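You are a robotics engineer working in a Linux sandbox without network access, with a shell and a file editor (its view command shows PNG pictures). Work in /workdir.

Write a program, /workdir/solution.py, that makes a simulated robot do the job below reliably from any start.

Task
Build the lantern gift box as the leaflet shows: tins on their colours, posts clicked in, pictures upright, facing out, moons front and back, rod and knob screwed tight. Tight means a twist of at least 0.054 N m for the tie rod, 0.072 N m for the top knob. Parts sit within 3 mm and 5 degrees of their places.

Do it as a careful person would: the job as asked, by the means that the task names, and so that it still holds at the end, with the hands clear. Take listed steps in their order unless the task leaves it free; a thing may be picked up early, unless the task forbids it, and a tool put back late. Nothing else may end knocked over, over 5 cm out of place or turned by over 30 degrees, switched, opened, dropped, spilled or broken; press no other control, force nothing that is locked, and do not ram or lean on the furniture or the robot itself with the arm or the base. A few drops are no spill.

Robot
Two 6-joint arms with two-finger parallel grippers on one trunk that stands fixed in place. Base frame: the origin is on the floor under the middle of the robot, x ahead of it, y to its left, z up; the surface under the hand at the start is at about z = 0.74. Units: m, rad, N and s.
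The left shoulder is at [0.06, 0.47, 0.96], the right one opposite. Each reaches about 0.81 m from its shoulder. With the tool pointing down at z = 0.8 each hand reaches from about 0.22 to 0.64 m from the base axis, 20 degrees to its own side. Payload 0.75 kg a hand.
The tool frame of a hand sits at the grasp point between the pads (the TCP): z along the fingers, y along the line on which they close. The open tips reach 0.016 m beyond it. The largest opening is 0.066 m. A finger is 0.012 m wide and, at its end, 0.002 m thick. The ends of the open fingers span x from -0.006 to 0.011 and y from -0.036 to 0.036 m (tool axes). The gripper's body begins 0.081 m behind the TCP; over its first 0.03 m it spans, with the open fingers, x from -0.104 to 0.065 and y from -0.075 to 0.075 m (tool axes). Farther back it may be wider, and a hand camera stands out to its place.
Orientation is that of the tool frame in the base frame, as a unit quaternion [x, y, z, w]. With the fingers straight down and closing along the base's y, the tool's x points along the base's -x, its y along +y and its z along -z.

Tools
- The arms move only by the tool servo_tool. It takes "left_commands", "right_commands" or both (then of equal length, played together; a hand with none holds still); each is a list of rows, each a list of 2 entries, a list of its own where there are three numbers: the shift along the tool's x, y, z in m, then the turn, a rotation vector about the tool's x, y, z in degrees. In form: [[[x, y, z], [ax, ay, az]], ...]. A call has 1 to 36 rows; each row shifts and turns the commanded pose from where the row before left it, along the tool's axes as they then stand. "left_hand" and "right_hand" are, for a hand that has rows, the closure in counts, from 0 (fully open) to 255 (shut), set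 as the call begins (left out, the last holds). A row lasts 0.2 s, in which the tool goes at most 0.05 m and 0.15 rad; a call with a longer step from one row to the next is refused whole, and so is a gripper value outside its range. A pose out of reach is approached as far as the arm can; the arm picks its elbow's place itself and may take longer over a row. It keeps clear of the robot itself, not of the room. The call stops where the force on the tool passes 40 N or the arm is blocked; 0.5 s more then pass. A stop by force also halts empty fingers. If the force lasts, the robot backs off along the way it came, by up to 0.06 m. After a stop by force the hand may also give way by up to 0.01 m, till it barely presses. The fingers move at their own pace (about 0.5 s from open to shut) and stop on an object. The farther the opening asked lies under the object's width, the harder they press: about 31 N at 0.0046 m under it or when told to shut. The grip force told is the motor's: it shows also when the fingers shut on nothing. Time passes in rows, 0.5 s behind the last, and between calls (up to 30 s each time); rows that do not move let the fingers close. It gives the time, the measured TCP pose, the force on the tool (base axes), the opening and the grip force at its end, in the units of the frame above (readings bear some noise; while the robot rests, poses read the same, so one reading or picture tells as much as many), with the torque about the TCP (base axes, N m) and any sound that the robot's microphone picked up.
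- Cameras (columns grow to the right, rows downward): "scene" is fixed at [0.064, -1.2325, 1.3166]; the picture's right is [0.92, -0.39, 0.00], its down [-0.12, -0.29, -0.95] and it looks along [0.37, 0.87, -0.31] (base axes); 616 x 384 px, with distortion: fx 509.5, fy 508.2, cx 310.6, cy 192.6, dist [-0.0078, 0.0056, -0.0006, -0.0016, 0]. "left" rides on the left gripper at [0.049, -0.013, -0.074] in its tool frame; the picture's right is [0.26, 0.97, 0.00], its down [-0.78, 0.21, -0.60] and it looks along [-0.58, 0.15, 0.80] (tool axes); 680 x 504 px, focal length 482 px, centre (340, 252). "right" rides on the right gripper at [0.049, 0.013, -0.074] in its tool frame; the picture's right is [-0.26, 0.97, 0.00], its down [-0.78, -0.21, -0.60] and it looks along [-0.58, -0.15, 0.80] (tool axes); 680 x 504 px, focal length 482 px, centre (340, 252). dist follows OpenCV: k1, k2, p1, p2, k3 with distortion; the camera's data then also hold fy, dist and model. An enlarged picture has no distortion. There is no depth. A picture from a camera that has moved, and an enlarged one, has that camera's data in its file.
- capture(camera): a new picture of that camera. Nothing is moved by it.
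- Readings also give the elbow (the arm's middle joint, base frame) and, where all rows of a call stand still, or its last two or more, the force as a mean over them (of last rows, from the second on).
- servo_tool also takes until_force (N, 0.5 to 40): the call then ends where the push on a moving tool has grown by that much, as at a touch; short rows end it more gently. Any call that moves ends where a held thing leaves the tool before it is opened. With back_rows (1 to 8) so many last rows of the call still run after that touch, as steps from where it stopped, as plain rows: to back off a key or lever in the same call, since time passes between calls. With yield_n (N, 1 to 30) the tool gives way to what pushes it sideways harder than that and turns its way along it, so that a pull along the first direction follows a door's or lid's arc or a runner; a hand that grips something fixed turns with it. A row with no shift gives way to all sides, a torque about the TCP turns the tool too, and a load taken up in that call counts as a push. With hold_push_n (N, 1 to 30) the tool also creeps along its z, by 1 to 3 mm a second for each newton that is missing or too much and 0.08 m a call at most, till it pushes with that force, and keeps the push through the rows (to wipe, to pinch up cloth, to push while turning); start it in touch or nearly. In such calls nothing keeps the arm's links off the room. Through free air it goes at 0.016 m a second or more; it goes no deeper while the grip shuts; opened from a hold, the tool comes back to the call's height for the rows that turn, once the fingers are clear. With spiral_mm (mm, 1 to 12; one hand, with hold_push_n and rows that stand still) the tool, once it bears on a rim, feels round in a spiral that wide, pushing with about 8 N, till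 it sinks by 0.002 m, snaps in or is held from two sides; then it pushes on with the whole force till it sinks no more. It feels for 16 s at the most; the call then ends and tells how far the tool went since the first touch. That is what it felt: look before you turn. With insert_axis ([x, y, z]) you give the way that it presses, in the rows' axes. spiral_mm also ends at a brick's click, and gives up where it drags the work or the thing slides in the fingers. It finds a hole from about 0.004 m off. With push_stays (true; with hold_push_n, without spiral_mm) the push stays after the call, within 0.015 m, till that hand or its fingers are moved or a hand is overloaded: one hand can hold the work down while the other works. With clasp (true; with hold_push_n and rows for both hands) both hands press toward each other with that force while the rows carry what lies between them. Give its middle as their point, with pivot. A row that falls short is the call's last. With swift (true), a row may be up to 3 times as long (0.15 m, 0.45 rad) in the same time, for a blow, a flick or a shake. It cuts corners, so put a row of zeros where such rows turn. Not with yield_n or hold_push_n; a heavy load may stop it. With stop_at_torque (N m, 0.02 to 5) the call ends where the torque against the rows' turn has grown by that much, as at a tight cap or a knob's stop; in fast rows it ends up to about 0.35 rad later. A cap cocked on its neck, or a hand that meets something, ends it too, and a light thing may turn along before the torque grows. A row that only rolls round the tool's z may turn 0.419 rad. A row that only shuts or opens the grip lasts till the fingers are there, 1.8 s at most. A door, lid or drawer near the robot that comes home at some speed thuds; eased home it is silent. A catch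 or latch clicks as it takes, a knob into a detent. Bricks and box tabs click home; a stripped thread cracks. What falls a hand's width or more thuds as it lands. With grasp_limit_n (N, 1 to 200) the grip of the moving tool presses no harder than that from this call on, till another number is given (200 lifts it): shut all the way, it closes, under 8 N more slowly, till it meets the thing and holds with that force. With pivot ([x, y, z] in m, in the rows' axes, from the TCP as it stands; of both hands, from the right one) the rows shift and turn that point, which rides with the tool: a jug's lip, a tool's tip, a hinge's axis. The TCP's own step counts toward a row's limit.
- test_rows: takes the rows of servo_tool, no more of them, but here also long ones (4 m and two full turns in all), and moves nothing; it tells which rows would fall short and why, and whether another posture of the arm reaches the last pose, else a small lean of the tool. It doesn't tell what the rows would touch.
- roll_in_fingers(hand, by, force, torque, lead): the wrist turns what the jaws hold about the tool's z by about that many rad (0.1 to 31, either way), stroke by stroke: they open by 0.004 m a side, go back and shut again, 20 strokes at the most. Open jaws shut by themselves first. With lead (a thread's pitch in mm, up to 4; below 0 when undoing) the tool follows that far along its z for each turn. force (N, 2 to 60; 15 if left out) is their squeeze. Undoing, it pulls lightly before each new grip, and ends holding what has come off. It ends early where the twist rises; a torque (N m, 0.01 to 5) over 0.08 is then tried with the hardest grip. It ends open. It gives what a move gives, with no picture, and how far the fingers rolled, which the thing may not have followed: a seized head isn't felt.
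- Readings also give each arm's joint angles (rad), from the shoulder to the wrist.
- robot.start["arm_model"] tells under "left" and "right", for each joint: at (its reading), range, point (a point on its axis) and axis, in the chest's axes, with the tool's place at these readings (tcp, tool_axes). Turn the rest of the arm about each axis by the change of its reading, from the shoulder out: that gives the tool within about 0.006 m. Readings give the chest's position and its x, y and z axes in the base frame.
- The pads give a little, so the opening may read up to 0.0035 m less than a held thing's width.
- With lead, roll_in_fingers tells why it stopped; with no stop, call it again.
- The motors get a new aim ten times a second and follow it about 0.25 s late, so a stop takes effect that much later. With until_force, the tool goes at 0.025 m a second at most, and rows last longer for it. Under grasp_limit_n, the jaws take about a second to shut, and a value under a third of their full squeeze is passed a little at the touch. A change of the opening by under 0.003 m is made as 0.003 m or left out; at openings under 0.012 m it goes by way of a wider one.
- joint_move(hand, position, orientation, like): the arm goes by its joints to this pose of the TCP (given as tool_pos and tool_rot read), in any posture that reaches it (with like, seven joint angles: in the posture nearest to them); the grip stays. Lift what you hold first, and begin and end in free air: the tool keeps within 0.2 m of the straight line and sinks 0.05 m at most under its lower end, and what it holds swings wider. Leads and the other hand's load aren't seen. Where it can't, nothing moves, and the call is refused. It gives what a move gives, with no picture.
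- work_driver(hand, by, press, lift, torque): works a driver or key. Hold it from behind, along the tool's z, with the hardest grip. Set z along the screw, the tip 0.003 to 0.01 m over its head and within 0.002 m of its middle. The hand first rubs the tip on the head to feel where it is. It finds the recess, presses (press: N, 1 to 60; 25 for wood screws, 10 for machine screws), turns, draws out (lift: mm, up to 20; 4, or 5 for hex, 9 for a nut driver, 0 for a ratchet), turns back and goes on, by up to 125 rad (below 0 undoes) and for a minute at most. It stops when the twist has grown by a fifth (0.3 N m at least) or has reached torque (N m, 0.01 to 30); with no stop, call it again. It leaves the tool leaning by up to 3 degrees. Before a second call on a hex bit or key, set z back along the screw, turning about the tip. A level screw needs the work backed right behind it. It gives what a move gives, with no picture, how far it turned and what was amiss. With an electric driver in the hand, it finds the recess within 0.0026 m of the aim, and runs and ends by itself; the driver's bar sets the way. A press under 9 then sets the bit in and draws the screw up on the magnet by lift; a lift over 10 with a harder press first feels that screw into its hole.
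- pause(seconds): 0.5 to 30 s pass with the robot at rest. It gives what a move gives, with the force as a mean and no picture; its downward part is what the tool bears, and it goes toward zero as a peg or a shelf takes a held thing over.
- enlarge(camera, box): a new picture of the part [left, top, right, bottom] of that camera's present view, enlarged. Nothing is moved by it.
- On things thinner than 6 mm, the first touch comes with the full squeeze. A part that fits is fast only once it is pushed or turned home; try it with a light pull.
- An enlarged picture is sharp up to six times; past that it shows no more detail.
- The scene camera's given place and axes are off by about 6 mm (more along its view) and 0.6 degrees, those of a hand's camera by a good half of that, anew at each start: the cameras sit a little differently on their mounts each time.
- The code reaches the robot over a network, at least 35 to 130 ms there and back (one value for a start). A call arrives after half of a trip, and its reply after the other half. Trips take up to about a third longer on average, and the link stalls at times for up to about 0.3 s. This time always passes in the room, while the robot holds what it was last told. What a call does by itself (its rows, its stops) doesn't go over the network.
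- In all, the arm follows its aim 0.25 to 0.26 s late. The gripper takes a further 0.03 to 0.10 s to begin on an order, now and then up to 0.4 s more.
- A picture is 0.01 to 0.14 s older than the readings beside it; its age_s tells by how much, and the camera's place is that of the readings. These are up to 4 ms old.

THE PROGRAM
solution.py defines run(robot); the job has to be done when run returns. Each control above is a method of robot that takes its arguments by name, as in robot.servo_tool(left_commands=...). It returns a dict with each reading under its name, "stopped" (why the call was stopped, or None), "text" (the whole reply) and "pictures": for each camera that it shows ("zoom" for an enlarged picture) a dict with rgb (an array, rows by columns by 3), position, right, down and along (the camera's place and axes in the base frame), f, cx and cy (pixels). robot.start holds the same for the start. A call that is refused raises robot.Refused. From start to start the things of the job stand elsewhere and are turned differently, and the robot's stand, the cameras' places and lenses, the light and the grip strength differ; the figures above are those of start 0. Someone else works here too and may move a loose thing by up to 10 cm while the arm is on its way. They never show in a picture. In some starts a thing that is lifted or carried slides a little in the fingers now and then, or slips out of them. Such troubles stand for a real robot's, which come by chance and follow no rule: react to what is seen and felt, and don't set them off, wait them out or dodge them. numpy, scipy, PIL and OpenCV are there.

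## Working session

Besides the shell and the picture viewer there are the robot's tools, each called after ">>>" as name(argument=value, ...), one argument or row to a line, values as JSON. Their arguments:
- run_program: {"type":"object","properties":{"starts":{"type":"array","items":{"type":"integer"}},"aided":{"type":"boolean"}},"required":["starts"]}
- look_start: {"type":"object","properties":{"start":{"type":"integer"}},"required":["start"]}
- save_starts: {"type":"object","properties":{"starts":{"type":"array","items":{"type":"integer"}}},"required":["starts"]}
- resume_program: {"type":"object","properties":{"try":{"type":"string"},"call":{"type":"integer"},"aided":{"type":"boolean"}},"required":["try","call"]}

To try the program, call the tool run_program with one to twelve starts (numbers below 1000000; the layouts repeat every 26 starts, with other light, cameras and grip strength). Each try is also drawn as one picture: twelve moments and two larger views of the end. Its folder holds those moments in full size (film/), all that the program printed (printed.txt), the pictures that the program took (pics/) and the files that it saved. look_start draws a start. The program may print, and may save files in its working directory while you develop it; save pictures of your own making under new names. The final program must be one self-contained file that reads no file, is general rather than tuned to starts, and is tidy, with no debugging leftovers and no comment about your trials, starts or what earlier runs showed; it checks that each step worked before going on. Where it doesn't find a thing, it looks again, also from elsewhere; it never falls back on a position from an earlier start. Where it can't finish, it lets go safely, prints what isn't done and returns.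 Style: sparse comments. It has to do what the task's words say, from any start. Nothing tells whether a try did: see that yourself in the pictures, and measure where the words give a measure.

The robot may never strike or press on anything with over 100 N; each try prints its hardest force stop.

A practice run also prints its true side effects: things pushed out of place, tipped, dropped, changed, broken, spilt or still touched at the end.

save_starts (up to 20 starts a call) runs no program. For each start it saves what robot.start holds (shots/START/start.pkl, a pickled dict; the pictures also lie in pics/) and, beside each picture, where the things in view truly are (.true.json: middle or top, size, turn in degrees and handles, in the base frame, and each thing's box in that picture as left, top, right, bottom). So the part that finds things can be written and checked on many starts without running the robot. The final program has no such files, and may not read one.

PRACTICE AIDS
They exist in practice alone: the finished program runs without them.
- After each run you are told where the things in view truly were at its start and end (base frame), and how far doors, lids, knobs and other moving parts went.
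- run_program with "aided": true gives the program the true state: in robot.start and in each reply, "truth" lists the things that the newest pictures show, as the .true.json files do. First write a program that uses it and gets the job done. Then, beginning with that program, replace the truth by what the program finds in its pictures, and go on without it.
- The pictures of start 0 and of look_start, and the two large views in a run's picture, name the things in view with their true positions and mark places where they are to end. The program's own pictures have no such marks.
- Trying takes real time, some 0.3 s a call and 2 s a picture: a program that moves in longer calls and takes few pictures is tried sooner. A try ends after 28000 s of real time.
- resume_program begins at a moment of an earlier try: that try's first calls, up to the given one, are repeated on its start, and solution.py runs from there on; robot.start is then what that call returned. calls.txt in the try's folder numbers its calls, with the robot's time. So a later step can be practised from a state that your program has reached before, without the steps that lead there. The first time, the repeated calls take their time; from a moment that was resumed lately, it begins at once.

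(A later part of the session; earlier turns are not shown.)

```bash
cd /workdir && wc -l src/*.py dev/*.py && cat src/a_geom.py src/b_vision.py
```

```text
  112 src/a_geom.py
  353 src/b_vision.py
  121 src/c_parts.py
  289 src/d_arm.py
  210 src/e_cell.py
  372 src/g_job.py
   55 dev/aided.py
   28 dev/dbg.py
   36 dev/e1.py
   19 dev/e2.py
   24 dev/e3.py
   11 dev/e4.py
    6 dev/e5.py
   18 dev/e6.py
   20 dev/e7.py
    6 dev/e8.py
    4 dev/e9.py
   70 dev/meas.py
   61 dev/tools.py
   70 dev/x0.py
 1885 total
"""Builds the lantern gift box with two soft arms, guided by edge models fitted to the hand cameras' pictures."""
import functools
import itertools

import cv2
import numpy as np
from scipy.spatial import ConvexHull
from scipy.spatial.transform import Rotation

MM = 1e-3
DEG = np.pi / 180
EX, EY, EZ = np.eye(3)


class Trouble(Exception):
    pass


# ---------------------------------------------------------------- geometry

def unit(v):
    v = np.asarray(v, float)
    return v / np.maximum(np.linalg.norm(v, axis=-1, keepdims=True), 1e-12)


def norm(v):
    return float(np.linalg.norm(v))


def rot(v):
    return cv2.Rodrigues(np.asarray(v, float))[0]


def rotvec(R):
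    return Rotation.from_matrix(R[:3, :3]).as_rotvec()


def frame(p=(0, 0, 0), R=None):
    T = np.eye(4)
    T[:3, 3] = p
    if R is not None:
        T[:3, :3] = R
    return T


def level(x, y, z, yaw=0.0):
    return frame((x, y, z), rot(EZ * yaw))


def inv(T):
    return frame(-T[:3, :3].T @ T[:3, 3], T[:3, :3].T)


def apply(T, P):
    return np.asarray(P, float) @ T[:3, :3].T + T[:3, 3]


def twist(x):
    return frame(x[:3], rot(x[3:]))


def untwist(T):
    return np.r_[T[:3, 3], rotvec(T)]


def rigid(T):
    return twist(untwist(T))


def shifted(T, d):
    return frame(T[:3, 3] + d, T[:3, :3])


def yaw_of(T):
    return float(np.arctan2(T[1, 0] - T[0, 1], T[0, 0] + T[1, 1]))


def wrap(a, period=2 * np.pi):
    return (a + period / 2) % period - period / 2


def angle(a, b):
    return float(np.arccos(np.clip(unit(a) @ unit(b), -1, 1)))


def swing(a, b):
    """The least rotation that takes direction a to b."""
    return rot(unit(np.cross(a, b)) * angle(a, b))


def turn_about(axis, a, b):
    """The angle about an axis that takes a toward b."""
    return float(np.arctan2(axis @ np.cross(a, b), a @ b - (axis @ a) * (axis @ b)))


def adjoint(T):
    """Carries twists given in the frame T over to the frame that T is given in."""
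    R = T[:3, :3]
    return np.block([[R, np.cross(T[:3, 3], R.T).T], [np.zeros((3, 3)), R]])


def spread(shift, turn):
    return np.r_[np.broadcast_to(shift, 3) * MM, np.broadcast_to(turn, 3) * DEG]


def aim(heading, tilt=0.0, roll=0.0):
    """Tool axes: fingers down, then tilted out toward the heading, then rolled."""
    return rot(EZ * heading) @ rot(-EY * tilt) @ np.diag([-1.0, 1.0, -1.0]) @ rot(EZ * roll)


def blend(A, B, s):
    return frame(A[:3, 3] + s * (B[:3, 3] - A[:3, 3]), A[:3, :3] @ rot(s * rotvec(A[:3, :3].T @ B[:3, :3])))
# ---------------------------------------------------------------- edge models

# Colour contrasts: weights on R, G, B whose sum is higher inside an edge than outside.
ANY = np.zeros(3)
RED = np.array([0.7, -0.7, 0.0])
GOLD = np.array([0.0, 0.7, -0.7])
WARM = np.array([0.7, 0.0, -0.7])
BRIGHT = np.full(3, 0.58)
DARK = -BRIGHT


class Shape:
    """Convex solids that hide things, and sampled edges that show in pictures (sizes in mm)."""

    def __init__(self):
        self.solids, self.hulls, self.rows, self.lathes = [], [], [], []

    def solid(self, points):
        points = np.asarray(points, float) * MM
        hull = ConvexHull(points)
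        self.hulls.append(hull)
        planes = np.unique(hull.equations.round(7), axis=0)
        middle = (points.min(0) + points.max(0)) / 2
        self.solids.append((planes, middle, np.linalg.norm(points - middle, axis=1).max()))
        return self

    def samples(self, P, tangent, inward, n1, n2, contrast):
        """An edge shows where just one of the faces n1 and n2 looks at the camera."""
        columns = [P * MM, unit(tangent), unit(inward), unit(n1), unit(n2), contrast]
        self.rows.append(np.hstack([np.broadcast_to(c, P.shape) for c in columns]))

    def line(self, a, b, inward, n1, n2=ANY, contrast=ANY):
        a, b = np.array(a, float), np.array(b, float)
        length = norm(b - a)
        trim = min(1.0, 0.2 * length) / length
        t = np.linspace(trim, 1 - trim, int(np.clip(length / 0.7, 4, 120)))[:, None]
        self.samples(a + t * (b - a), b - a, inward, n1, n2, contrast)

    def outline(self, corners, normal, contrast, hole=False):
        corners = np.array(corners, float)
        for a, b in zip(corners, np.roll(corners, -1, 0)):
            inward = np.cross(normal, b - a)
            inward *= np.sign(inward @ (corners.mean(0) - a)) * (-1 if hole else 1)
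            self.line(a, b, inward, normal, contrast=contrast)

    def circle(self, centre, r, contrast, hole=False, normal=EZ, rim=False):
        t = np.linspace(0, 2 * np.pi, int(np.clip(8 * r, 24, 120)), endpoint=False)
        out = np.c_[np.cos(t), np.sin(t), 0 * t]
        inward = -out - normal if rim else out if hole else -out
        self.samples(centre + r * out, np.cross(EZ, out), inward, normal, out if rim else ANY, contrast)

    def box(self, lo, hi, contrast=None):
        self.solid(list(itertools.product(*zip(lo, hi))))
        if contrast is not None:
            for k, s, t in itertools.product(range(3), (0, 1), (0, 1)):
                i, j = (k + 1) % 3, (k + 2) % 3
                a, b = np.array(lo, float), np.array(hi, float)
                a[i] = b[i] = (lo, hi)[s][i]
                a[j] = b[j] = (lo, hi)[t][j]
                n1, n2 = np.eye(3)[i] * (2 * s - 1), np.eye(3)[j] * (2 * t - 1)
                self.line(a, b, -n1 - n2, n1, n2, contrast)
        return self

    def lathe(self, profile, contrast=None):
        """A convex body of revolution about z, given as (radius, height) pairs."""
        t = np.arange(16) * np.pi / 8
        self.solid(np.vstack([np.c_[r * np.cos(t), r * np.sin(t), 0 * t + z] for r, z in profile]))
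        if contrast is not None:
            self.lathes += [(np.array(a) * MM, np.array(b) * MM, contrast) for a, b in zip(profile, profile[1:])]
        return self

    def edges(self, eye):
        """Rows of point, tangent, inward direction and contrast for the edges that face the eye."""
        if len(self.rows) != 1:
            self.rows = [np.vstack(self.rows + [np.zeros((0, 18))])]
        E = self.rows[0]
        view = unit(eye - E[:, :3])
        d1, d2 = (E[:, 9:12] * view).sum(1), (E[:, 12:15] * view).sum(1)
        flat = ~E[:, 12:15].any(1)
        keep = np.where(flat, d1 > 0.12, (d1 > 0) != (d2 > 0))
        out = [np.c_[E[keep, :9], E[keep, 15:]]]
        for (r0, z0), (r1, z1), contrast in self.lathes:
            nr, nz = unit([z1 - z0, r0 - r1])
            c = (nr * r0 + nz * (z0 - eye[2])) / (nr * np.hypot(eye[0], eye[1]) + 1e-12)
            if abs(c) < 0.98:
                length = np.hypot(r1 - r0, z1 - z0) / MM
                trim = min(1.0 / length, 0.2)
                t = np.linspace(trim, 1 - trim, int(np.clip(length / 0.7, 4, 150)))[:, None]
                for side in (-1, 1):
                    phi = np.arctan2(eye[1], eye[0]) + side * np.arccos(c)
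                    radial = np.array([np.cos(phi), np.sin(phi), 0])
                    a, b = r0 * radial + z0 * EZ, r1 * radial + z1 * EZ
                    rest = np.r_[unit(b - a), -nr * radial - nz * EZ, contrast]
                    out.append(np.c_[a + t * (b - a), np.tile(rest, (len(t), 1))])
        return np.vstack(out)

    def skin(self):
        """Points all over the surface, some 8 mm apart."""
        points = []
        for hull in self.hulls:
            for a, b, c in hull.points[hull.simplices]:
                n = int(max(norm(a - b), norm(b - c), norm(c - a)) / 0.005) + 2
                u, v = (x.ravel() / (n - 1) for x in np.indices((n, n)))
                points.append((a + u[:, None] * (b - a) + v[:, None] * (c - a))[u + v < 1.001])
        points = np.vstack(points)
        thinned = points[np.unique(points // 0.008, axis=0, return_index=True)[1]]
        return np.vstack([thinned] + [hull.points[hull.vertices] for hull in self.hulls])

    def ball(self):
        points = np.vstack([hull.points for hull in self.hulls])
        middle = (points.min(0) + points.max(0)) / 2
        return middle, np.linalg.norm(points - middle, axis=1).max()

    def gap(self, P, limit):
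        """A lower bound for the distance of the points from the solids, up to a limit."""
        for planes, middle, radius in self.solids:
            near = P[((P - middle) ** 2).sum(1) < (radius + max(limit, 0)) ** 2]
            if len(near):
                limit = min(limit, (near @ planes[:, :3].T + planes[:, 3]).max(1).min())
        return limit

    def hides(self, eye, P, margin):
        hidden = np.zeros(len(P), bool)
        D = P - eye
        length = np.linalg.norm(D, axis=1)
        D = D / length[:, None]
        for planes, middle, radius in self.solids:
            m = middle - eye
            along = np.clip(D @ m, 0, length)
            near = np.flatnonzero((m @ m - 2 * along * (D @ m) + along ** 2 < (radius + 0.004) ** 2) & ~hidden)
            if len(near):
                slope = D[near] @ planes[:, :3].T
                slope[np.abs(slope) < 1e-9] = 1e-9
                t = (margin - planes[:, :3] @ eye - planes[:, 3]) / slope
                enter = np.where(slope < 0, t, 0.003).max(1)
                leave = np.where(slope > 0, t, np.inf).min(1)
                hidden[near] = enter < np.minimum(leave, length[near] - max(6 * margin, 0))
        return hidden


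class Body:
    """A pose, relative to a parent if it has one, and what is to be seen there."""

    def __init__(self, name, shape=None, T=None, parent=None):
        self.name, self.shape, self.parent = name, shape, parent
        self.T = np.eye(4) if T is None else T

    @property
    def pose(self):
        return self.T if self.parent is None else self.parent.pose @ self.T

    @property
    def place(self):
        return self.pose[:3, 3]

    def attach(self, parent):
        pose = self.pose
        self.parent, self.T = parent, rigid(pose if parent is None else inv(parent.pose) @ pose)

    def rides_on(self, other):
        return self is other or (self.parent is not None and self.parent.rides_on(other))


class View:
    def __init__(self, picture, camera):
        self.camera, self.rgb = camera, picture["rgb"]
        self.image = cv2.GaussianBlur(self.rgb.astype(np.float32), (0, 0), 0.8)
        self.f, self.centre = picture["f"], np.array([picture["cx"], picture["cy"]]) - 0.5
        self.size = np.array(self.rgb.shape[1::-1])

    def project(self, P):
        C = apply(inv(self.camera.pose), P)
        return C[..., :2] / np.maximum(C[..., 2:], 1e-4) * self.f + self.centre

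    def inside(self, uv, margin=4):
        return ((uv > margin) & (uv < self.size - margin)).all(-1)

    def ray(self, uv):
        uv = np.asarray(uv, float)
        return np.concatenate([(uv - self.centre) / self.f, np.ones_like(uv[..., :1])], -1) @ self.camera.pose[:3, :3].T

    def onto(self, uv, z):
        d, eye = self.ray(uv), self.camera.place
        return eye + d * (z - eye[2]) / np.minimum(d[..., 2:], -1e-6)

    def sample(self, uv):
        uv = uv.astype(np.float32)
        return cv2.remap(self.image, uv[..., 0], uv[..., 1], cv2.INTER_LINEAR, borderMode=cv2.BORDER_REPLICATE)

    def clear(self, P, scene, owner=None, margin=0.0008):
        """Which of these points lie in the picture with nothing before them."""
        free = self.inside(self.project(P))
        for body in scene:
            i = np.flatnonzero(free)
            if len(i) and body.shape is not None:
                back = inv(body.pose)
                free[i] = ~body.shape.hides(apply(back, self.camera.place), apply(back, P[i]),
                                            -0.00015 if body is owner else margin)
        return free

    def edges(self, body, scene, spacing=4.0):
        """The body's visible edges: points in its own frame, outward picture normals, contrasts."""
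        pose = body.pose
        E = body.shape.edges(apply(inv(pose), self.camera.place))
        P = apply(pose, E[:, :3])
        uv = self.project(P)
        tangent = unit(self.project(P + 1e-4 * E[:, 3:6] @ pose[:3, :3].T) - uv)
        normal = np.c_[-tangent[:, 1], tangent[:, 0]]
        inward = self.project(P + 1e-4 * E[:, 6:9] @ pose[:3, :3].T) - uv
        normal *= np.where((normal * inward).sum(1) > 0, -1, 1)[:, None]
        i = np.flatnonzero(self.inside(uv))
        cells = np.c_[uv[i] // spacing, np.round(normal[i] * 1.2)]
        i = i[np.unique(cells, axis=0, return_index=True)[1]] if len(i) else i
        i = i[self.clear(P[i], scene, body)]
        return E[i, :3], normal[i], E[i, 9:]

    def search(self, uv, normal, contrast, reach):
        """Offsets along the normals to the best edge within reach, and where there is one."""
        step = 0.5 if reach < 7 else 1.0
        t = np.arange(-np.ceil(reach) - 2, np.ceil(reach) + 2.01, step)
        line = uv[:, None] + t[None, :, None] * normal[:, None]
        side = normal[:, None, ::-1] * [-1, 1]
        profile = sum(self.sample(line + s * side) for s in (-1.6, 0, 1.6)) / 3
        k = int(1 / step)
        change, t = profile[:, :-2 * k] - profile[:, 2 * k:], t[k:-k]
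        g = np.where(contrast.any(1)[:, None], (change * contrast[:, None]).sum(2), np.linalg.norm(change, axis=2))
        peak = (g[:, 1:-1] >= g[:, :-2]) & (g[:, 1:-1] > g[:, 2:]) & (g[:, 1:-1] > 4.0)
        score = np.where(peak, np.sqrt(np.abs(g[:, 1:-1])) * np.exp(-0.5 * (t[1:-1] / reach) ** 2), 0)
        best, i = score.argmax(1) + 1, np.arange(len(uv))
        a, b, c = g[i, best - 1], g[i, best], g[i, best + 1]
        return t[best] + 0.5 * step * (a - c) / np.minimum(a - 2 * b + c, -1e-6), peak.any(1)

    def slide(self, bodies, scene, reach, rolls=(0.0,)):
        """The shift (px) and roll about the picture's middle that lay the bodies' edges best on the picture."""
        rows = [(self.project(apply(b.pose, P)), n, c) for b in bodies for P, n, c in [self.edges(b, scene, 6.0)]]
        uv, normal, contrast = (np.vstack(x) for x in zip(*rows))
        if len(uv) < 6:
            return np.zeros(2), 0.0
        k = max(2, int(np.ceil(reach / 24)))
        small = cv2.GaussianBlur(cv2.resize(self.image, None, fx=1 / k, fy=1 / k, interpolation=cv2.INTER_AREA), (0, 0), 0.9)
        r = int(np.ceil(reach / k))
        pad = r + 40
        gx, gy = (np.pad(cv2.Sobel(small, -1, *d) / 4, ((pad, pad), (pad, pad), (0, 0))) for d in ((1, 0), (0, 1)))
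        pick = np.linspace(0, len(uv) - 1, min(len(uv), 350)).astype(int)
        offsets = np.arange(-r, r + 1)
        nearness = np.exp(-0.15 * (offsets[:, None] ** 2 + offsets ** 2) / r ** 2)
        best = (-np.inf, np.zeros(2), 0.0)
        for roll in rolls:
            turn = rot(EZ * roll)[:2, :2]
            at = np.round(((uv[pick] - self.centre) @ turn.T + self.centre + 0.5) / k - 0.5).astype(int) + pad
            total = np.zeros_like(nearness)
            for (x, y), n, c in zip(at, normal[pick] @ turn.T, contrast[pick]):
                window = np.s_[y - r:y + r + 1, x - r:x + r + 1]
                change = -n[0] * gx[window] - n[1] * gy[window]
                if change.shape[:2] == total.shape:
                    g = np.maximum(change @ c, 0) if c.any() else 0.5 * np.linalg.norm(change, axis=2)
                    total += g / (g + 10)
            total *= nearness
            y, x = np.unravel_index(total.argmax(), total.shape)
            if total[y, x] > best[0]:
                best = (total[y, x], np.array([x - r, y - r], float) * k, roll)
        return best[1:]


class Loose:
    """How far a body may be off (mm and degrees along the axes of a pivot frame that rides on it)."""

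    def __init__(self, body, shift, turn, pivot=None):
        self.body = body
        self.sigma = spread(shift, turn)
        self.pivot = np.eye(4) if pivot is None else pivot
        self.start = body.T @ self.pivot

    @property
    def offset(self):
        return untwist(inv(self.start) @ self.body.T @ self.pivot)

    def undo(self):
        self.body.T = rigid(self.start @ inv(self.pivot))


class Fit:
    """Moves the loose bodies and cameras till the targets' edges lie on those in the views."""

    def __init__(self, views, targets, loose, scene, reaches=(8, 5, 3, 2)):
        self.loose, self.matches = loose, []
        weight = np.concatenate([1 / x.sigma for x in loose])
        self.information = np.diag(weight ** 2)
        for n, reach in enumerate(reaches):
            if n < 2 or n == len(reaches) - 1:
                found = [(v, b) + v.edges(b, scene) for v in views for b in targets]
            self.matches = []
            for view, body, P, normal, contrast in found:
                if len(P):
                    scale = max(1.0, view.f / 480) ** (0.9 if n < len(reaches) - 1 else 0.5)
                    uv = view.project(apply(body.pose, P))
                    offset, ok = view.search(uv, normal, contrast, reach * scale)
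                    goal = uv + offset[:, None] * normal
                    self.matches.append((view, body, P[ok], normal[ok], goal[ok], len(P), scale))
            for share in (0.6, 0.35, 0.22, 0.18):
                self.improve(weight, reach * share)

    def improve(self, weight, slack):
        H = np.diag(weight ** 2)
        g = -weight ** 2 * np.concatenate([x.offset for x in self.loose])
        for view, body, P, normal, goal, _, scale in self.matches:
            P = apply(body.pose, P)
            miss = ((goal - view.project(P)) * normal).sum(1)
            J = self.slope(view, body, P, normal)
            w = 1 / (1 + (miss / (slack * scale)) ** 2) ** 2 / (scale * max(1.0, 2 * slack)) ** 2
            H += J.T @ (J * w[:, None])
            g += J.T @ (w * miss)
        self.information = H
        for x, step in zip(self.loose, np.linalg.solve(H, g).reshape(-1, 6)):
            x.body.T = rigid(x.body.T @ x.pivot @ twist(step) @ inv(x.pivot))

    def slope(self, view, body, P, normal):
        camera = view.camera.pose
        C = apply(inv(camera), P)
        d = np.c_[normal, -(normal * C[:, :2]).sum(1) / C[:, 2]] * view.f / C[:, 2:]
        return self.along(P, d @ camera[:3, :3].T, body, view.camera)

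    def along(self, P, d, body, other):
        columns = []
        for x in self.loose:
            sign = body.rides_on(x.body) - other.rides_on(x.body)
            T = x.body.pose @ x.pivot
            columns.append(sign * np.c_[d @ T[:3, :3], np.cross(P - T[:3, 3], d) @ T[:3, :3]])
        return np.hstack(columns)

    def support(self, body=None, view=None):
        """How many expected edge points were found in place, and their share."""
        hits = total = 0
        for v, b, P, normal, goal, count, scale in self.matches:
            if body in (None, b) and view in (None, v):
                hits += int((np.abs(((goal - v.project(apply(b.pose, P))) * normal).sum(1)) < 0.9 * scale).sum())
                total += count
        return hits, hits / max(total, 1)

    def doubt(self, point, body, other):
        """Standard deviations of where a point of one body lies to another, along the room's axes."""
        J = self.along(np.tile(point, (3, 1)), np.eye(3), body, other)
        return np.sqrt(np.diag(J @ np.linalg.solve(self.information, J.T)))

    def covariance(self, body):
        i = 6 * [x.body for x in self.loose].index(body)
        return np.linalg.inv(self.information)[i:i + 6, i:i + 6]

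    def undo(self):
        for x in self.loose:
            x.undo()
```

```bash
cd /workdir && cat src/c_parts.py src/d_arm.py
```

```text
# ---------------------------------------------------------------- the kit and the grippers (mm)

TABLE = 0.74
FEET = 0.002  # under the base (m)
CORNERS = ((1, 1), (-1, 1), (-1, -1), (1, -1))
DECK, WELL, WELL_DEPTH, SOCKET, STUD = 30.0, 29.0, 14.0, 66.0, 9.5
TIN_HEIGHT, POST_HEIGHT, TENON, ROD_HEIGHT, PANEL_HEIGHT = 84.0, 144.0, 14.0, 214.0, 128.0
KNOB_HEIGHT, RACK_TOP, TRAY_TOP = 35.5, 27.0, 9.0
# half width of eaves and skirt, height of eaves, half width, foot and top of the collar
LARGE_ROOF, SMALL_ROOF = (93.9, 80, 8.2, 21.8, 29.9, 52.0), (53.8, 27, 5.3, 15.8, 21.0, 35.1)
TIN_SLOTS = [(-75, y, 17) for y in (-102, -34, 34, 102)]
POST_SLOTS = [(0, y, 13) for y in (-104, -52, 0, 52)]
ROD_SLOT = (0, 104, 5)
PANEL_SLOTS = [(x, y, 11) for x in (80, 140) for y in (-68, 68)]


def square(half, z, x=0.0, y=0.0):
    return [(x + a * half, y + b * half, z) for a, b in CORNERS]


def quarters():
    return [rot(EZ * k * np.pi / 2) for k in range(4)]


def base_shape():
    S = Shape().box((-85, -85, 0), (85, 85, DECK))
    S.outline(square(85, DECK), EZ, RED)
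    for R in quarters():
        S.line(R @ (85, -85, 0), R @ (85, 85, 0), EZ, R @ EX, contrast=RED)
        S.line(R @ (85, 85, 0), R @ (85, 85, DECK), R @ (-1, -1, 0), R @ EX, R @ EY, RED)
    for a, b in CORNERS:
        S.outline(square(6.25, DECK, a * SOCKET, b * SOCKET), EZ, RED, hole=True)
        S.circle(np.array([a * WELL, b * WELL, DECK]), 20.73, RED, hole=True)
    return S.lathe([(3, DECK), (3, DECK + 8), (2, DECK + 9)], GOLD)


def rack_shape():
    S = Shape().box((-110, -140, 0), (170, 140, RACK_TOP), ANY)
    for x, y, _ in TIN_SLOTS:
        S.circle(np.array([x, y, RACK_TOP]), 21.5, ANY, hole=True)
    return S


def tin_shape():
    S = Shape().lathe([(20, 0.4), (20, TIN_HEIGHT - 0.4)], ANY)
    S.circle(EZ * (TIN_HEIGHT - 0.4), 19.7, ANY, rim=True)
    S.circle(EZ * 0.4, 19.7, ANY, normal=-EZ, rim=True)
    return S


def post_shape():
    S = Shape().box((-8.87, -8.87, TENON), (8.87, 8.87, POST_HEIGHT - 0.15), DARK)
    S.box((-5.87, -5.87, 0.15), (5.87, 5.87, TENON), GOLD)
    for R in quarters():
        S.line(R @ (5, -2.2, POST_HEIGHT), R @ (5, 2.2, POST_HEIGHT), R @ -EX, EZ, contrast=GOLD)
        for s in (-1, 1):
            S.line(R @ (8.9, 2.3 * s, TENON + 2), R @ (8.9, 2.3 * s, POST_HEIGHT - 2), R @ EY * -s, R @ (1, -1.2 * s, 0), contrast=GOLD)
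    return S


def rod_shape():
    S = Shape().lathe([(5.9, 0), (5.9, 197.5), (3, 201.5)], ANY).lathe([(2.9, 201.5), (2.9, 212.5)], GOLD)
    S.circle(EZ * 0, 5.7, ANY, normal=-EZ, rim=True)
    S.circle(EZ * (ROD_HEIGHT - 0.5), 2, GOLD, rim=True)
    return S


def panel_shape():
    return Shape().box((-1.5, -60.4, 0), (1.5, 60.4, PANEL_HEIGHT), ANY)


def roof_shape(half, skirt, eave, collar, foot, top):
    S = Shape().solid(square(half, eave) + square(half, eave + 3.8) + square(collar, 0.7 * foot + 0.3 * eave))
    S.box((-collar, -collar, eave), (collar, collar, top)).box((-skirt, -skirt, 0), (skirt, skirt, eave))
    for R in quarters():
        out = R @ EX
        S.line(R @ (half, -half, eave + 3.8), R @ (half, half, eave + 3.8), -out, EZ + 0.12 * out, contrast=RED)
        S.line(R @ (half, -half, eave), R @ (half, half, eave), EZ, out, contrast=WARM)
        S.line(R @ (collar, -collar, foot), R @ (collar, collar, foot), EZ, out, contrast=GOLD)
        S.line(R @ (collar, -collar, top), R @ (collar, collar, top), -EZ, out, contrast=GOLD)
        S.line(R @ (collar, collar, foot), R @ (collar, collar, top), R @ (-1, -1, 0), out, R @ EY, GOLD)
    S.outline(square(6.85, top), EZ, RED, hole=True)
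    return S


def knob_shape():
    S = Shape().lathe([(10.8, 0.2), (10.8, 13.6)], GOLD).lathe([(14.4, 13.6), (14.4, 26.2), (1.5, KNOB_HEIGHT)], GOLD)
    S.circle(EZ * 0.2, 10.8, GOLD, normal=-EZ, rim=True)
    S.circle(EZ * 13.6, 14.4, GOLD, normal=-EZ, rim=True)
    S.circle(EZ * 26.2, 14.4, GOLD, rim=True)
    return S


@functools.lru_cache(None)
def hand_shape(opening):
    """Fingers and gripper body in the tool frame."""
    S = Shape()
    for s in (-1, 1):
        def at(*p):
            return (np.reshape(p, (-1, 3)) + [0, opening / 2, 0]) * [1, s, 1]
        A, B, C, E, F = at(8.2, -0.4, 14.1, -1.5, -0.4, 14.1, -20.85, 5, -38.5, 8.05, 2.35, 14.1, 18.6, 24.9, -38.5)
        S.solid(np.vstack([A, B, C, E, F, at(-1.5, 2.3, 14.1, 18.6, 5, -38.5, -20.8, 25, -38.5,
                                             -30, 8, -65, -30, 28, -65, 19, 8, -81, 19, 28, -81, -26, 8, -81, -26, 28, -81)]))
        S.solid(np.vstack([at(x, y, z) for y in (6, 28) for x, z in ((17, -38), (26, -44), (30, -53), (27, -63), (17, -67))]))
        for a, b, share in ((A, B, 1), (B, C, 0.6), (E, F, 0.5)):
            S.line(a, a + share * (b - a), (A + B + C + F) / 4 - a, 0.5 * EX - EZ, contrast=DARK)
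    S.box((-24, -76, -103), (24, 76, -81)).box((-30, -32, -215), (40, 32, -103))
    return S.box((-105, -26, -145), (-30, 26, -86)).box((24, -22, -106), (62, 22, -88))


def camera_shape():
    return Shape().box((-9, -9, -19), (9, 9, -1))


def link_shape():
    return Shape().box((-35, -35, -25), (35, 35, 330))


def room_shape():
    """The robot's stand, and the leaflet with the wall behind it."""
    return Shape().box((-300, -800, 600), (178, 800, 836)).box((750, -800, 600), (1000, 800, 1300))
# ---------------------------------------------------------------- arms

JOINTS = [0, 1, 3, 4, 5, 6]
FRICTION = np.array([5.5, 11, 5.5, 2, 2, 4]) * 1e-3  # how far each joint trails its command (rad)
STIFFNESS = np.array([110, 270, 240, 20, 37, 10])  # N m / rad
STILL = [[0.0, 0.0, 0.0], [0.0, 0.0, 0.0]]


class Chain:
    """Kinematics of one arm, with the elbow up and the wrist bent down."""

    def __init__(self, start, side):
        model = start["arm_model"][side]
        chest = frame(start["chest position"], np.array(start["chest axes"]).T)
        self.home, self.limits = np.array(model["at"])[JOINTS], np.array(model["range"])[JOINTS]
        self.points = apply(chest, np.array(model["point"])[JOINTS])
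        self.axes = unit(np.array(model["axis"])[JOINTS] @ chest[:3, :3].T)
        self.tool = chest @ frame(model["tcp"], Rotation.from_matrix(np.array(model["tool_axes"]).T).as_matrix())
        self.shoulder, self.elbow, self.wrist = self.points[[1, 2, 4]]
        self.back = apply(inv(self.tool), self.wrist)
        self.lengths = norm(self.elbow - self.shoulder), norm(self.wrist - self.elbow)

    def walk(self, q):
        """The tool's pose and each joint's point and axis."""
        R, t, points, axes = np.eye(3), np.zeros(3), [], []
        for p, a, d in zip(self.points, self.axes, q - self.home):
            points.append(R @ p + t)
            axes.append(R @ a)
            R = R @ rot(a * d)
            t = points[-1] - R @ p
        return frame(t, R) @ self.tool, np.array(points), np.array(axes)

    def pose(self, q):
        return self.walk(q)[0]

    def jacobian(self, q, at):
        _, points, axes = self.walk(q)
        return np.c_[np.cross(axes, at - points), axes].T

    def stretch(self, T):
        return norm(apply(T, self.back) - self.shoulder) / sum(self.lengths)

    def solve(self, T, roll=0.0, most=0.985):
        """The joint angles for a tool pose, with the last one near roll; None if out of reach."""
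        if self.stretch(T) > most:
            return None
        a, (l1, l2), d = self.axes, self.lengths, np.zeros(6)
        now, goal = self.wrist - self.shoulder, apply(T, self.back) - self.shoulder
        bend = [np.arccos(np.clip((v @ v - l1 ** 2 - l2 ** 2) / (2 * l1 * l2), -1, 1)) for v in (now, goal)]
        d[0], d[2] = turn_about(a[0], now, goal), bend[1] - bend[0]
        bent = self.elbow - self.shoulder + rot(a[2] * d[2]) @ (self.wrist - self.elbow)
        d[1] = turn_about(a[1], bent, rot(-a[0] * d[0]) @ goal)
        rest = (rot(a[0] * d[0]) @ rot(a[1] * (d[1] + d[2]))).T @ T[:3, :3] @ self.tool[:3, :3].T
        d[4] = angle(a[3], rest @ a[5]) - angle(a[3], a[5])
        d[3] = turn_about(a[3], rot(a[4] * d[4]) @ a[5], rest @ a[5])
        d[5] = turn_about(a[5], a[4], rot(-a[4] * d[4]) @ rot(-a[3] * d[3]) @ rest @ a[4])
        q = self.home + d
        q[5] = roll + wrap(q[5] - roll)
        fits = (q > self.limits[:, 0] + 0.1).all() and (q < self.limits[:, 1] - 0.1).all()
        return q if fits and q[4] > 0.2 and abs(q[3]) < 2.0 else None


def pose_of(picture):
    axes = np.c_[picture["right"], picture["down"], picture["along"]]
    return frame(picture["position"], Rotation.from_matrix(axes).as_matrix())


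class Arm:
    """An arm as it truly stands: its readings, put right by the joint offsets that the pictures show."""

    def __init__(self, robot, side):
        self.robot, self.side, self.chain = robot, side, Chain(robot.start, side)
        self.offsets, self.sag = np.zeros(6), np.zeros(6)
        self.load = self.mate = self.aimed = None
        self.hand = Body(side + " hand")
        self.links = [Body(side + " link", link_shape()) for _ in range(2)]
        self.read(robot.start)
        self.command = self.reading.copy()
        mount = inv(self.chain.pose(self.reading)) @ pose_of(robot.start["pictures"][side])
        self.camera = Body(side + " camera", camera_shape(), mount, self.hand)
        self.bodies = [self.hand, self.camera] + self.links

    def read(self, reply):
        def get(name):
            return np.array(reply[f"{self.side}_{name}"], float)
        told = frame(get("tool_pos"), Rotation.from_quat(get("tool_rot")).as_matrix())
        q = get("joint angles")[JOINTS]
        T, sigma = self.chain.pose(q), spread(0.25, 0.08)
        J = self.chain.jacobian(q, T[:3, 3]) / sigma[:, None]
        miss = np.r_[told[:3, 3] - T[:3, 3], rotvec(told @ inv(T))] / sigma
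        self.reading = q + np.linalg.solve(J.T @ J + np.eye(6) / 0.0006 ** 2, J.T @ miss)
        self.force = get("mean force" if self.side + "_mean force" in reply else "wrist_force")
        self.opening, self.torque = float(get("opening")), get("torque")
        self.hand.shape = hand_shape(round(self.opening / MM))
        self.update()

    def update(self):
        self.q = self.reading + self.offsets
        self.hand.T, points, axes = self.chain.walk(self.q)
        for link, T in zip(self.links, self.link_poses(points, axes)):
            link.T = T

    @staticmethod
    def link_poses(points, axes):
        along = unit([points[2] - points[1], points[4] - points[2]])
        return [frame(p, np.c_[np.cross(axes[1], z), axes[1], z]) for p, z in zip(points[1:3], along)]

    def ghost(self, q):
        """The arm's bodies as they would stand at other joint angles."""
        T, points, axes = self.chain.walk(q)
        return [Body("ghost", b.shape, P) for b, P in zip(self.bodies, [T, T @ self.camera.T] + self.link_poses(points, axes))]

    @property
    def pose(self):
        return self.chain.pose(self.q)

    def solve(self, T, near=None):
        q = self.chain.solve(T, (self.q if near is None else near)[5], 0.996)
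        if q is None:
            raise Trouble(f"the {self.side} arm can't reach there")
        return q

    def call(self, tool, **arguments):
        self.reply = getattr(self.robot, tool)(**arguments)
        self.read(self.reply)
        self.mate.read(self.reply)
        trace(self, tool, arguments, self.reply)  #dbg
        return self.reply

    def rebase(self):
        """After a stop the command lies at the measured pose, where the arm's weight bears on its friction."""
        self.command, self.sag = self.reading.copy(), -FRICTION * [0, 1, 1, 0, 0, 0]

    def send(self, rows, **options):
        for i in range(0, len(rows), 36):
            reply = self.call("servo_tool", **{self.side + "_commands": rows[i:i + 36]}, **options)
            if reply["stopped"] or ("out of reach" in reply["text"] and "short by 0.0 m and 0.0" not in reply["text"]):
                self.rebase()
                return reply["stopped"] or "out of reach"
        return None

    def follow(self, path, still=1, pace=1.0, extra=0.0, boldness=1.0, touching=False, **options):
        """Goes along a joint path, the commands running ahead by what friction makes each joint trail.

        When touching, the path goes on from the last one's end, however far the arm was held back from that.
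        """
        rows, command = [], self.command + extra
        last, slack = self.q, np.clip((self.command - self.reading - self.sag) / FRICTION, -1, 1)
        if touching and self.aimed is not None:
            last, slack = self.aimed
        T, travel = self.chain.pose(self.command), np.zeros(6)
        for q in path:
            step = np.where(np.abs(q - last) > 0.0009, q - last, 0)
            edge = np.where(step == 0, slack, np.sign(step) * np.maximum(boldness, np.sign(step) * slack))
            command = command + step + (edge - slack) * FRICTION
            last, slack, travel = last + step, edge, travel + np.abs(step)
            goal = self.chain.pose(command)
            rows += rows_between(T, goal, pace)
            T = goal
        stopped = self.send(rows + [STILL] * still, **options)
        self.aimed = (last, slack) if touching and not stopped else None
        if self.aimed is not None:
            self.command = command
        elif not stopped:
            slack = np.where(travel > 0.03, slack, np.clip(slack + (last - self.q) / FRICTION, -1, 1))
            self.command = self.reading + np.clip(command - self.reading, -0.06, 0.06)
            self.sag = self.command - self.reading - slack * FRICTION
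        return stopped

    def ease(self):
        """Stops pushing: the command comes back to where the arm stands."""
        command = self.reading + self.sag
        if not self.send(rows_between(self.chain.pose(self.command), self.chain.pose(command), 0.1) + [STILL]):
            self.command = command
        self.aimed = None

    def strain(self, force, at):
        """How far the joints' commands must lie beyond them to push with a force."""
        return self.chain.jacobian(self.q, at)[:3].T @ force / STIFFNESS

    def line(self, T, step=0.02):
        """The joint path that takes the tool straight to a pose."""
        start = self.pose
        change = untwist(inv(start) @ T)
        n = int(max(norm(change[:3]) / step, norm(change[3:]) / (step * 5))) + 1
        path = [self.q]
        for k in range(n):
            path.append(self.solve(blend(start, T, (k + 1) / n), path[-1]))
        return path[1:]

    def move(self, T, step=0.02, **options):
        return self.follow(self.line(T, step), **options)

    def settle(self, T, at=None, within=(1.0, 1.0, 1.5), tries=6):
        """Corrects the pose till the point `at` of the goal is met within so many mm."""
        at = T[:3, 3] if at is None else at
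        goal, extra = self.solve(T), 0.0
        for n in range(tries + 1):
            miss = apply(self.pose @ inv(T), at) - at
            if n == tries or (norm(miss / MM / within) < 1 and norm(rotvec(self.pose @ inv(T))) < 1.0 * DEG):
                note("      settle", n, miss / MM, rotvec(self.pose @ inv(T)) / DEG)  #dbg
                return miss
            before = self.q
            if self.follow([goal], still=2, extra=extra, boldness=0.8):
                raise Trouble(f"the {self.side} arm met something")
            stuck = (np.abs(goal - self.q) > 0.002) & (np.abs(self.q - before) < 0.001)
            extra = stuck * np.sign(goal - self.q) * FRICTION * 0.3

    def roll(self, turn, drop=0.0, pace=0.35, **options):
        """Rolls the hand about its fingers, clockwise as seen from the wrist."""
        n = int(abs(turn) / pace) + 1
        goal = self.solve(self.chain.pose(self.command) @ frame(EZ * drop, rot(EZ * turn)), self.command - turn)
        stopped = self.send([[[0.0, 0.0, drop / n], [0.0, 0.0, turn / n / DEG]]] * n, **options)
        if not stopped:
            self.command = goal
        self.aimed = None
        return stopped

    def grip(self, opening, force=200):
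        counts = int(np.clip(255 * (1 - opening / 0.066), 0, 255))
        self.send([STILL] * (3 if force == 200 else 6), grasp_limit_n=force, **{self.side + "_hand": counts})

    def capture(self):
        CALLS[0] += 1  #dbg
        return View(self.robot.capture(camera=self.side)["pictures"][self.side], self.camera)


def rows_between(A, B, pace=1.0):
    change = untwist(inv(A) @ B)
    n = int(max(norm(change[:3]) / 0.045, norm(change[3:]) / 0.14) / pace) + 1
    poses = [blend(A, B, k / n) for k in range(n + 1)]
    steps = [untwist(inv(a) @ b) for a, b in zip(poses, poses[1:])]
    return [[step[:3].tolist(), (step[3:] / DEG).tolist()] for step in steps]


class Calibration:
    """Joint offsets, camera mounts and landmark poses from the places where the cameras saw the landmarks."""

    def __init__(self, arms):
        self.arms, self.sightings, self.marks = arms, [], {}
        self.mounts = {arm: (arm.camera.T.copy(), np.diag(spread((3.5, 3.5, 5), 0.35) ** 2)) for arm in arms}

    def add(self, arm, body, covariance):
        mark = self.marks.setdefault(body, Body(body.name, T=body.pose.copy()))
        self.sightings.append((arm, arm.reading.copy(), mark, inv(body.pose) @ arm.camera.pose, covariance))

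    def forget(self, body):
        """What was seen of the body still counts, but says nothing of where it is from now on."""
        self.marks.pop(body, None)

    def solve(self):
        marks = list(dict.fromkeys(s[2] for s in self.sightings))
        size = 24 + 6 * len(marks)
        for _ in range(5):
            H, g, misses = np.zeros((size, size)), np.zeros(size), []

            def term(miss, covariance, blocks, robust=False):
                J, W = np.zeros((6, size)), np.linalg.inv(covariance)
                for i, block in blocks:
                    J[:, i:i + 6] = block
                W = W / (1 + robust * miss @ W @ miss / 20)
                H[:] += J.T @ W @ J
                g[:] -= J.T @ W @ miss
            for k, arm in enumerate(self.arms):
                mount, covariance = self.mounts[arm]
                term(arm.offsets, np.diag(np.array([1.2, 1, 1, 2.5, 2.5, 3]) * DEG) ** 2, [(12 * k, np.eye(6))])
                term(untwist(inv(mount) @ arm.camera.T), covariance, [(12 * k + 6, np.eye(6))])
            for k, mark in enumerate(marks):
                flat = level(*mark.place[:2], TABLE + FEET * (mark.name == "base"), yaw_of(mark.T))
                term(untwist(inv(flat) @ mark.T), np.diag(spread((500, 500, 1), (0.1, 0.1, 90)) ** 2), [(24 + 6 * k, np.eye(6))])
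            for arm, reading, mark, seen, covariance in self.sightings:
                q = reading + arm.offsets
                camera = arm.chain.pose(q) @ arm.camera.T
                J = np.kron(np.eye(2), camera[:3, :3].T) @ arm.chain.jacobian(q, camera[:3, 3])
                noise = covariance + J @ J.T * 0.0006 ** 2 + np.diag(spread(0.15, 0.02) ** 2)
                miss, i = untwist(inv(mark.T @ seen) @ camera), 12 * self.arms.index(arm)
                term(miss, noise, [(i, J), (i + 6, np.eye(6)), (24 + 6 * marks.index(mark), -adjoint(inv(seen)))], _ > 1)
                misses.append(miss @ np.linalg.solve(noise, miss))  #dbg
            steps = np.linalg.solve(H, g).reshape(-1, 6)
            for k, arm in enumerate(self.arms):
                arm.offsets = arm.offsets + steps[2 * k]
                arm.camera.T = arm.camera.T @ twist(steps[2 * k + 1])
            for mark, step in zip(marks, steps[4:]):
                mark.T = mark.T @ twist(step)
        self.misses = np.array(misses)  #dbg
        for arm in self.arms:
            arm.update()
        for body, mark in self.marks.items():
            body.T = mark.T.copy()
```

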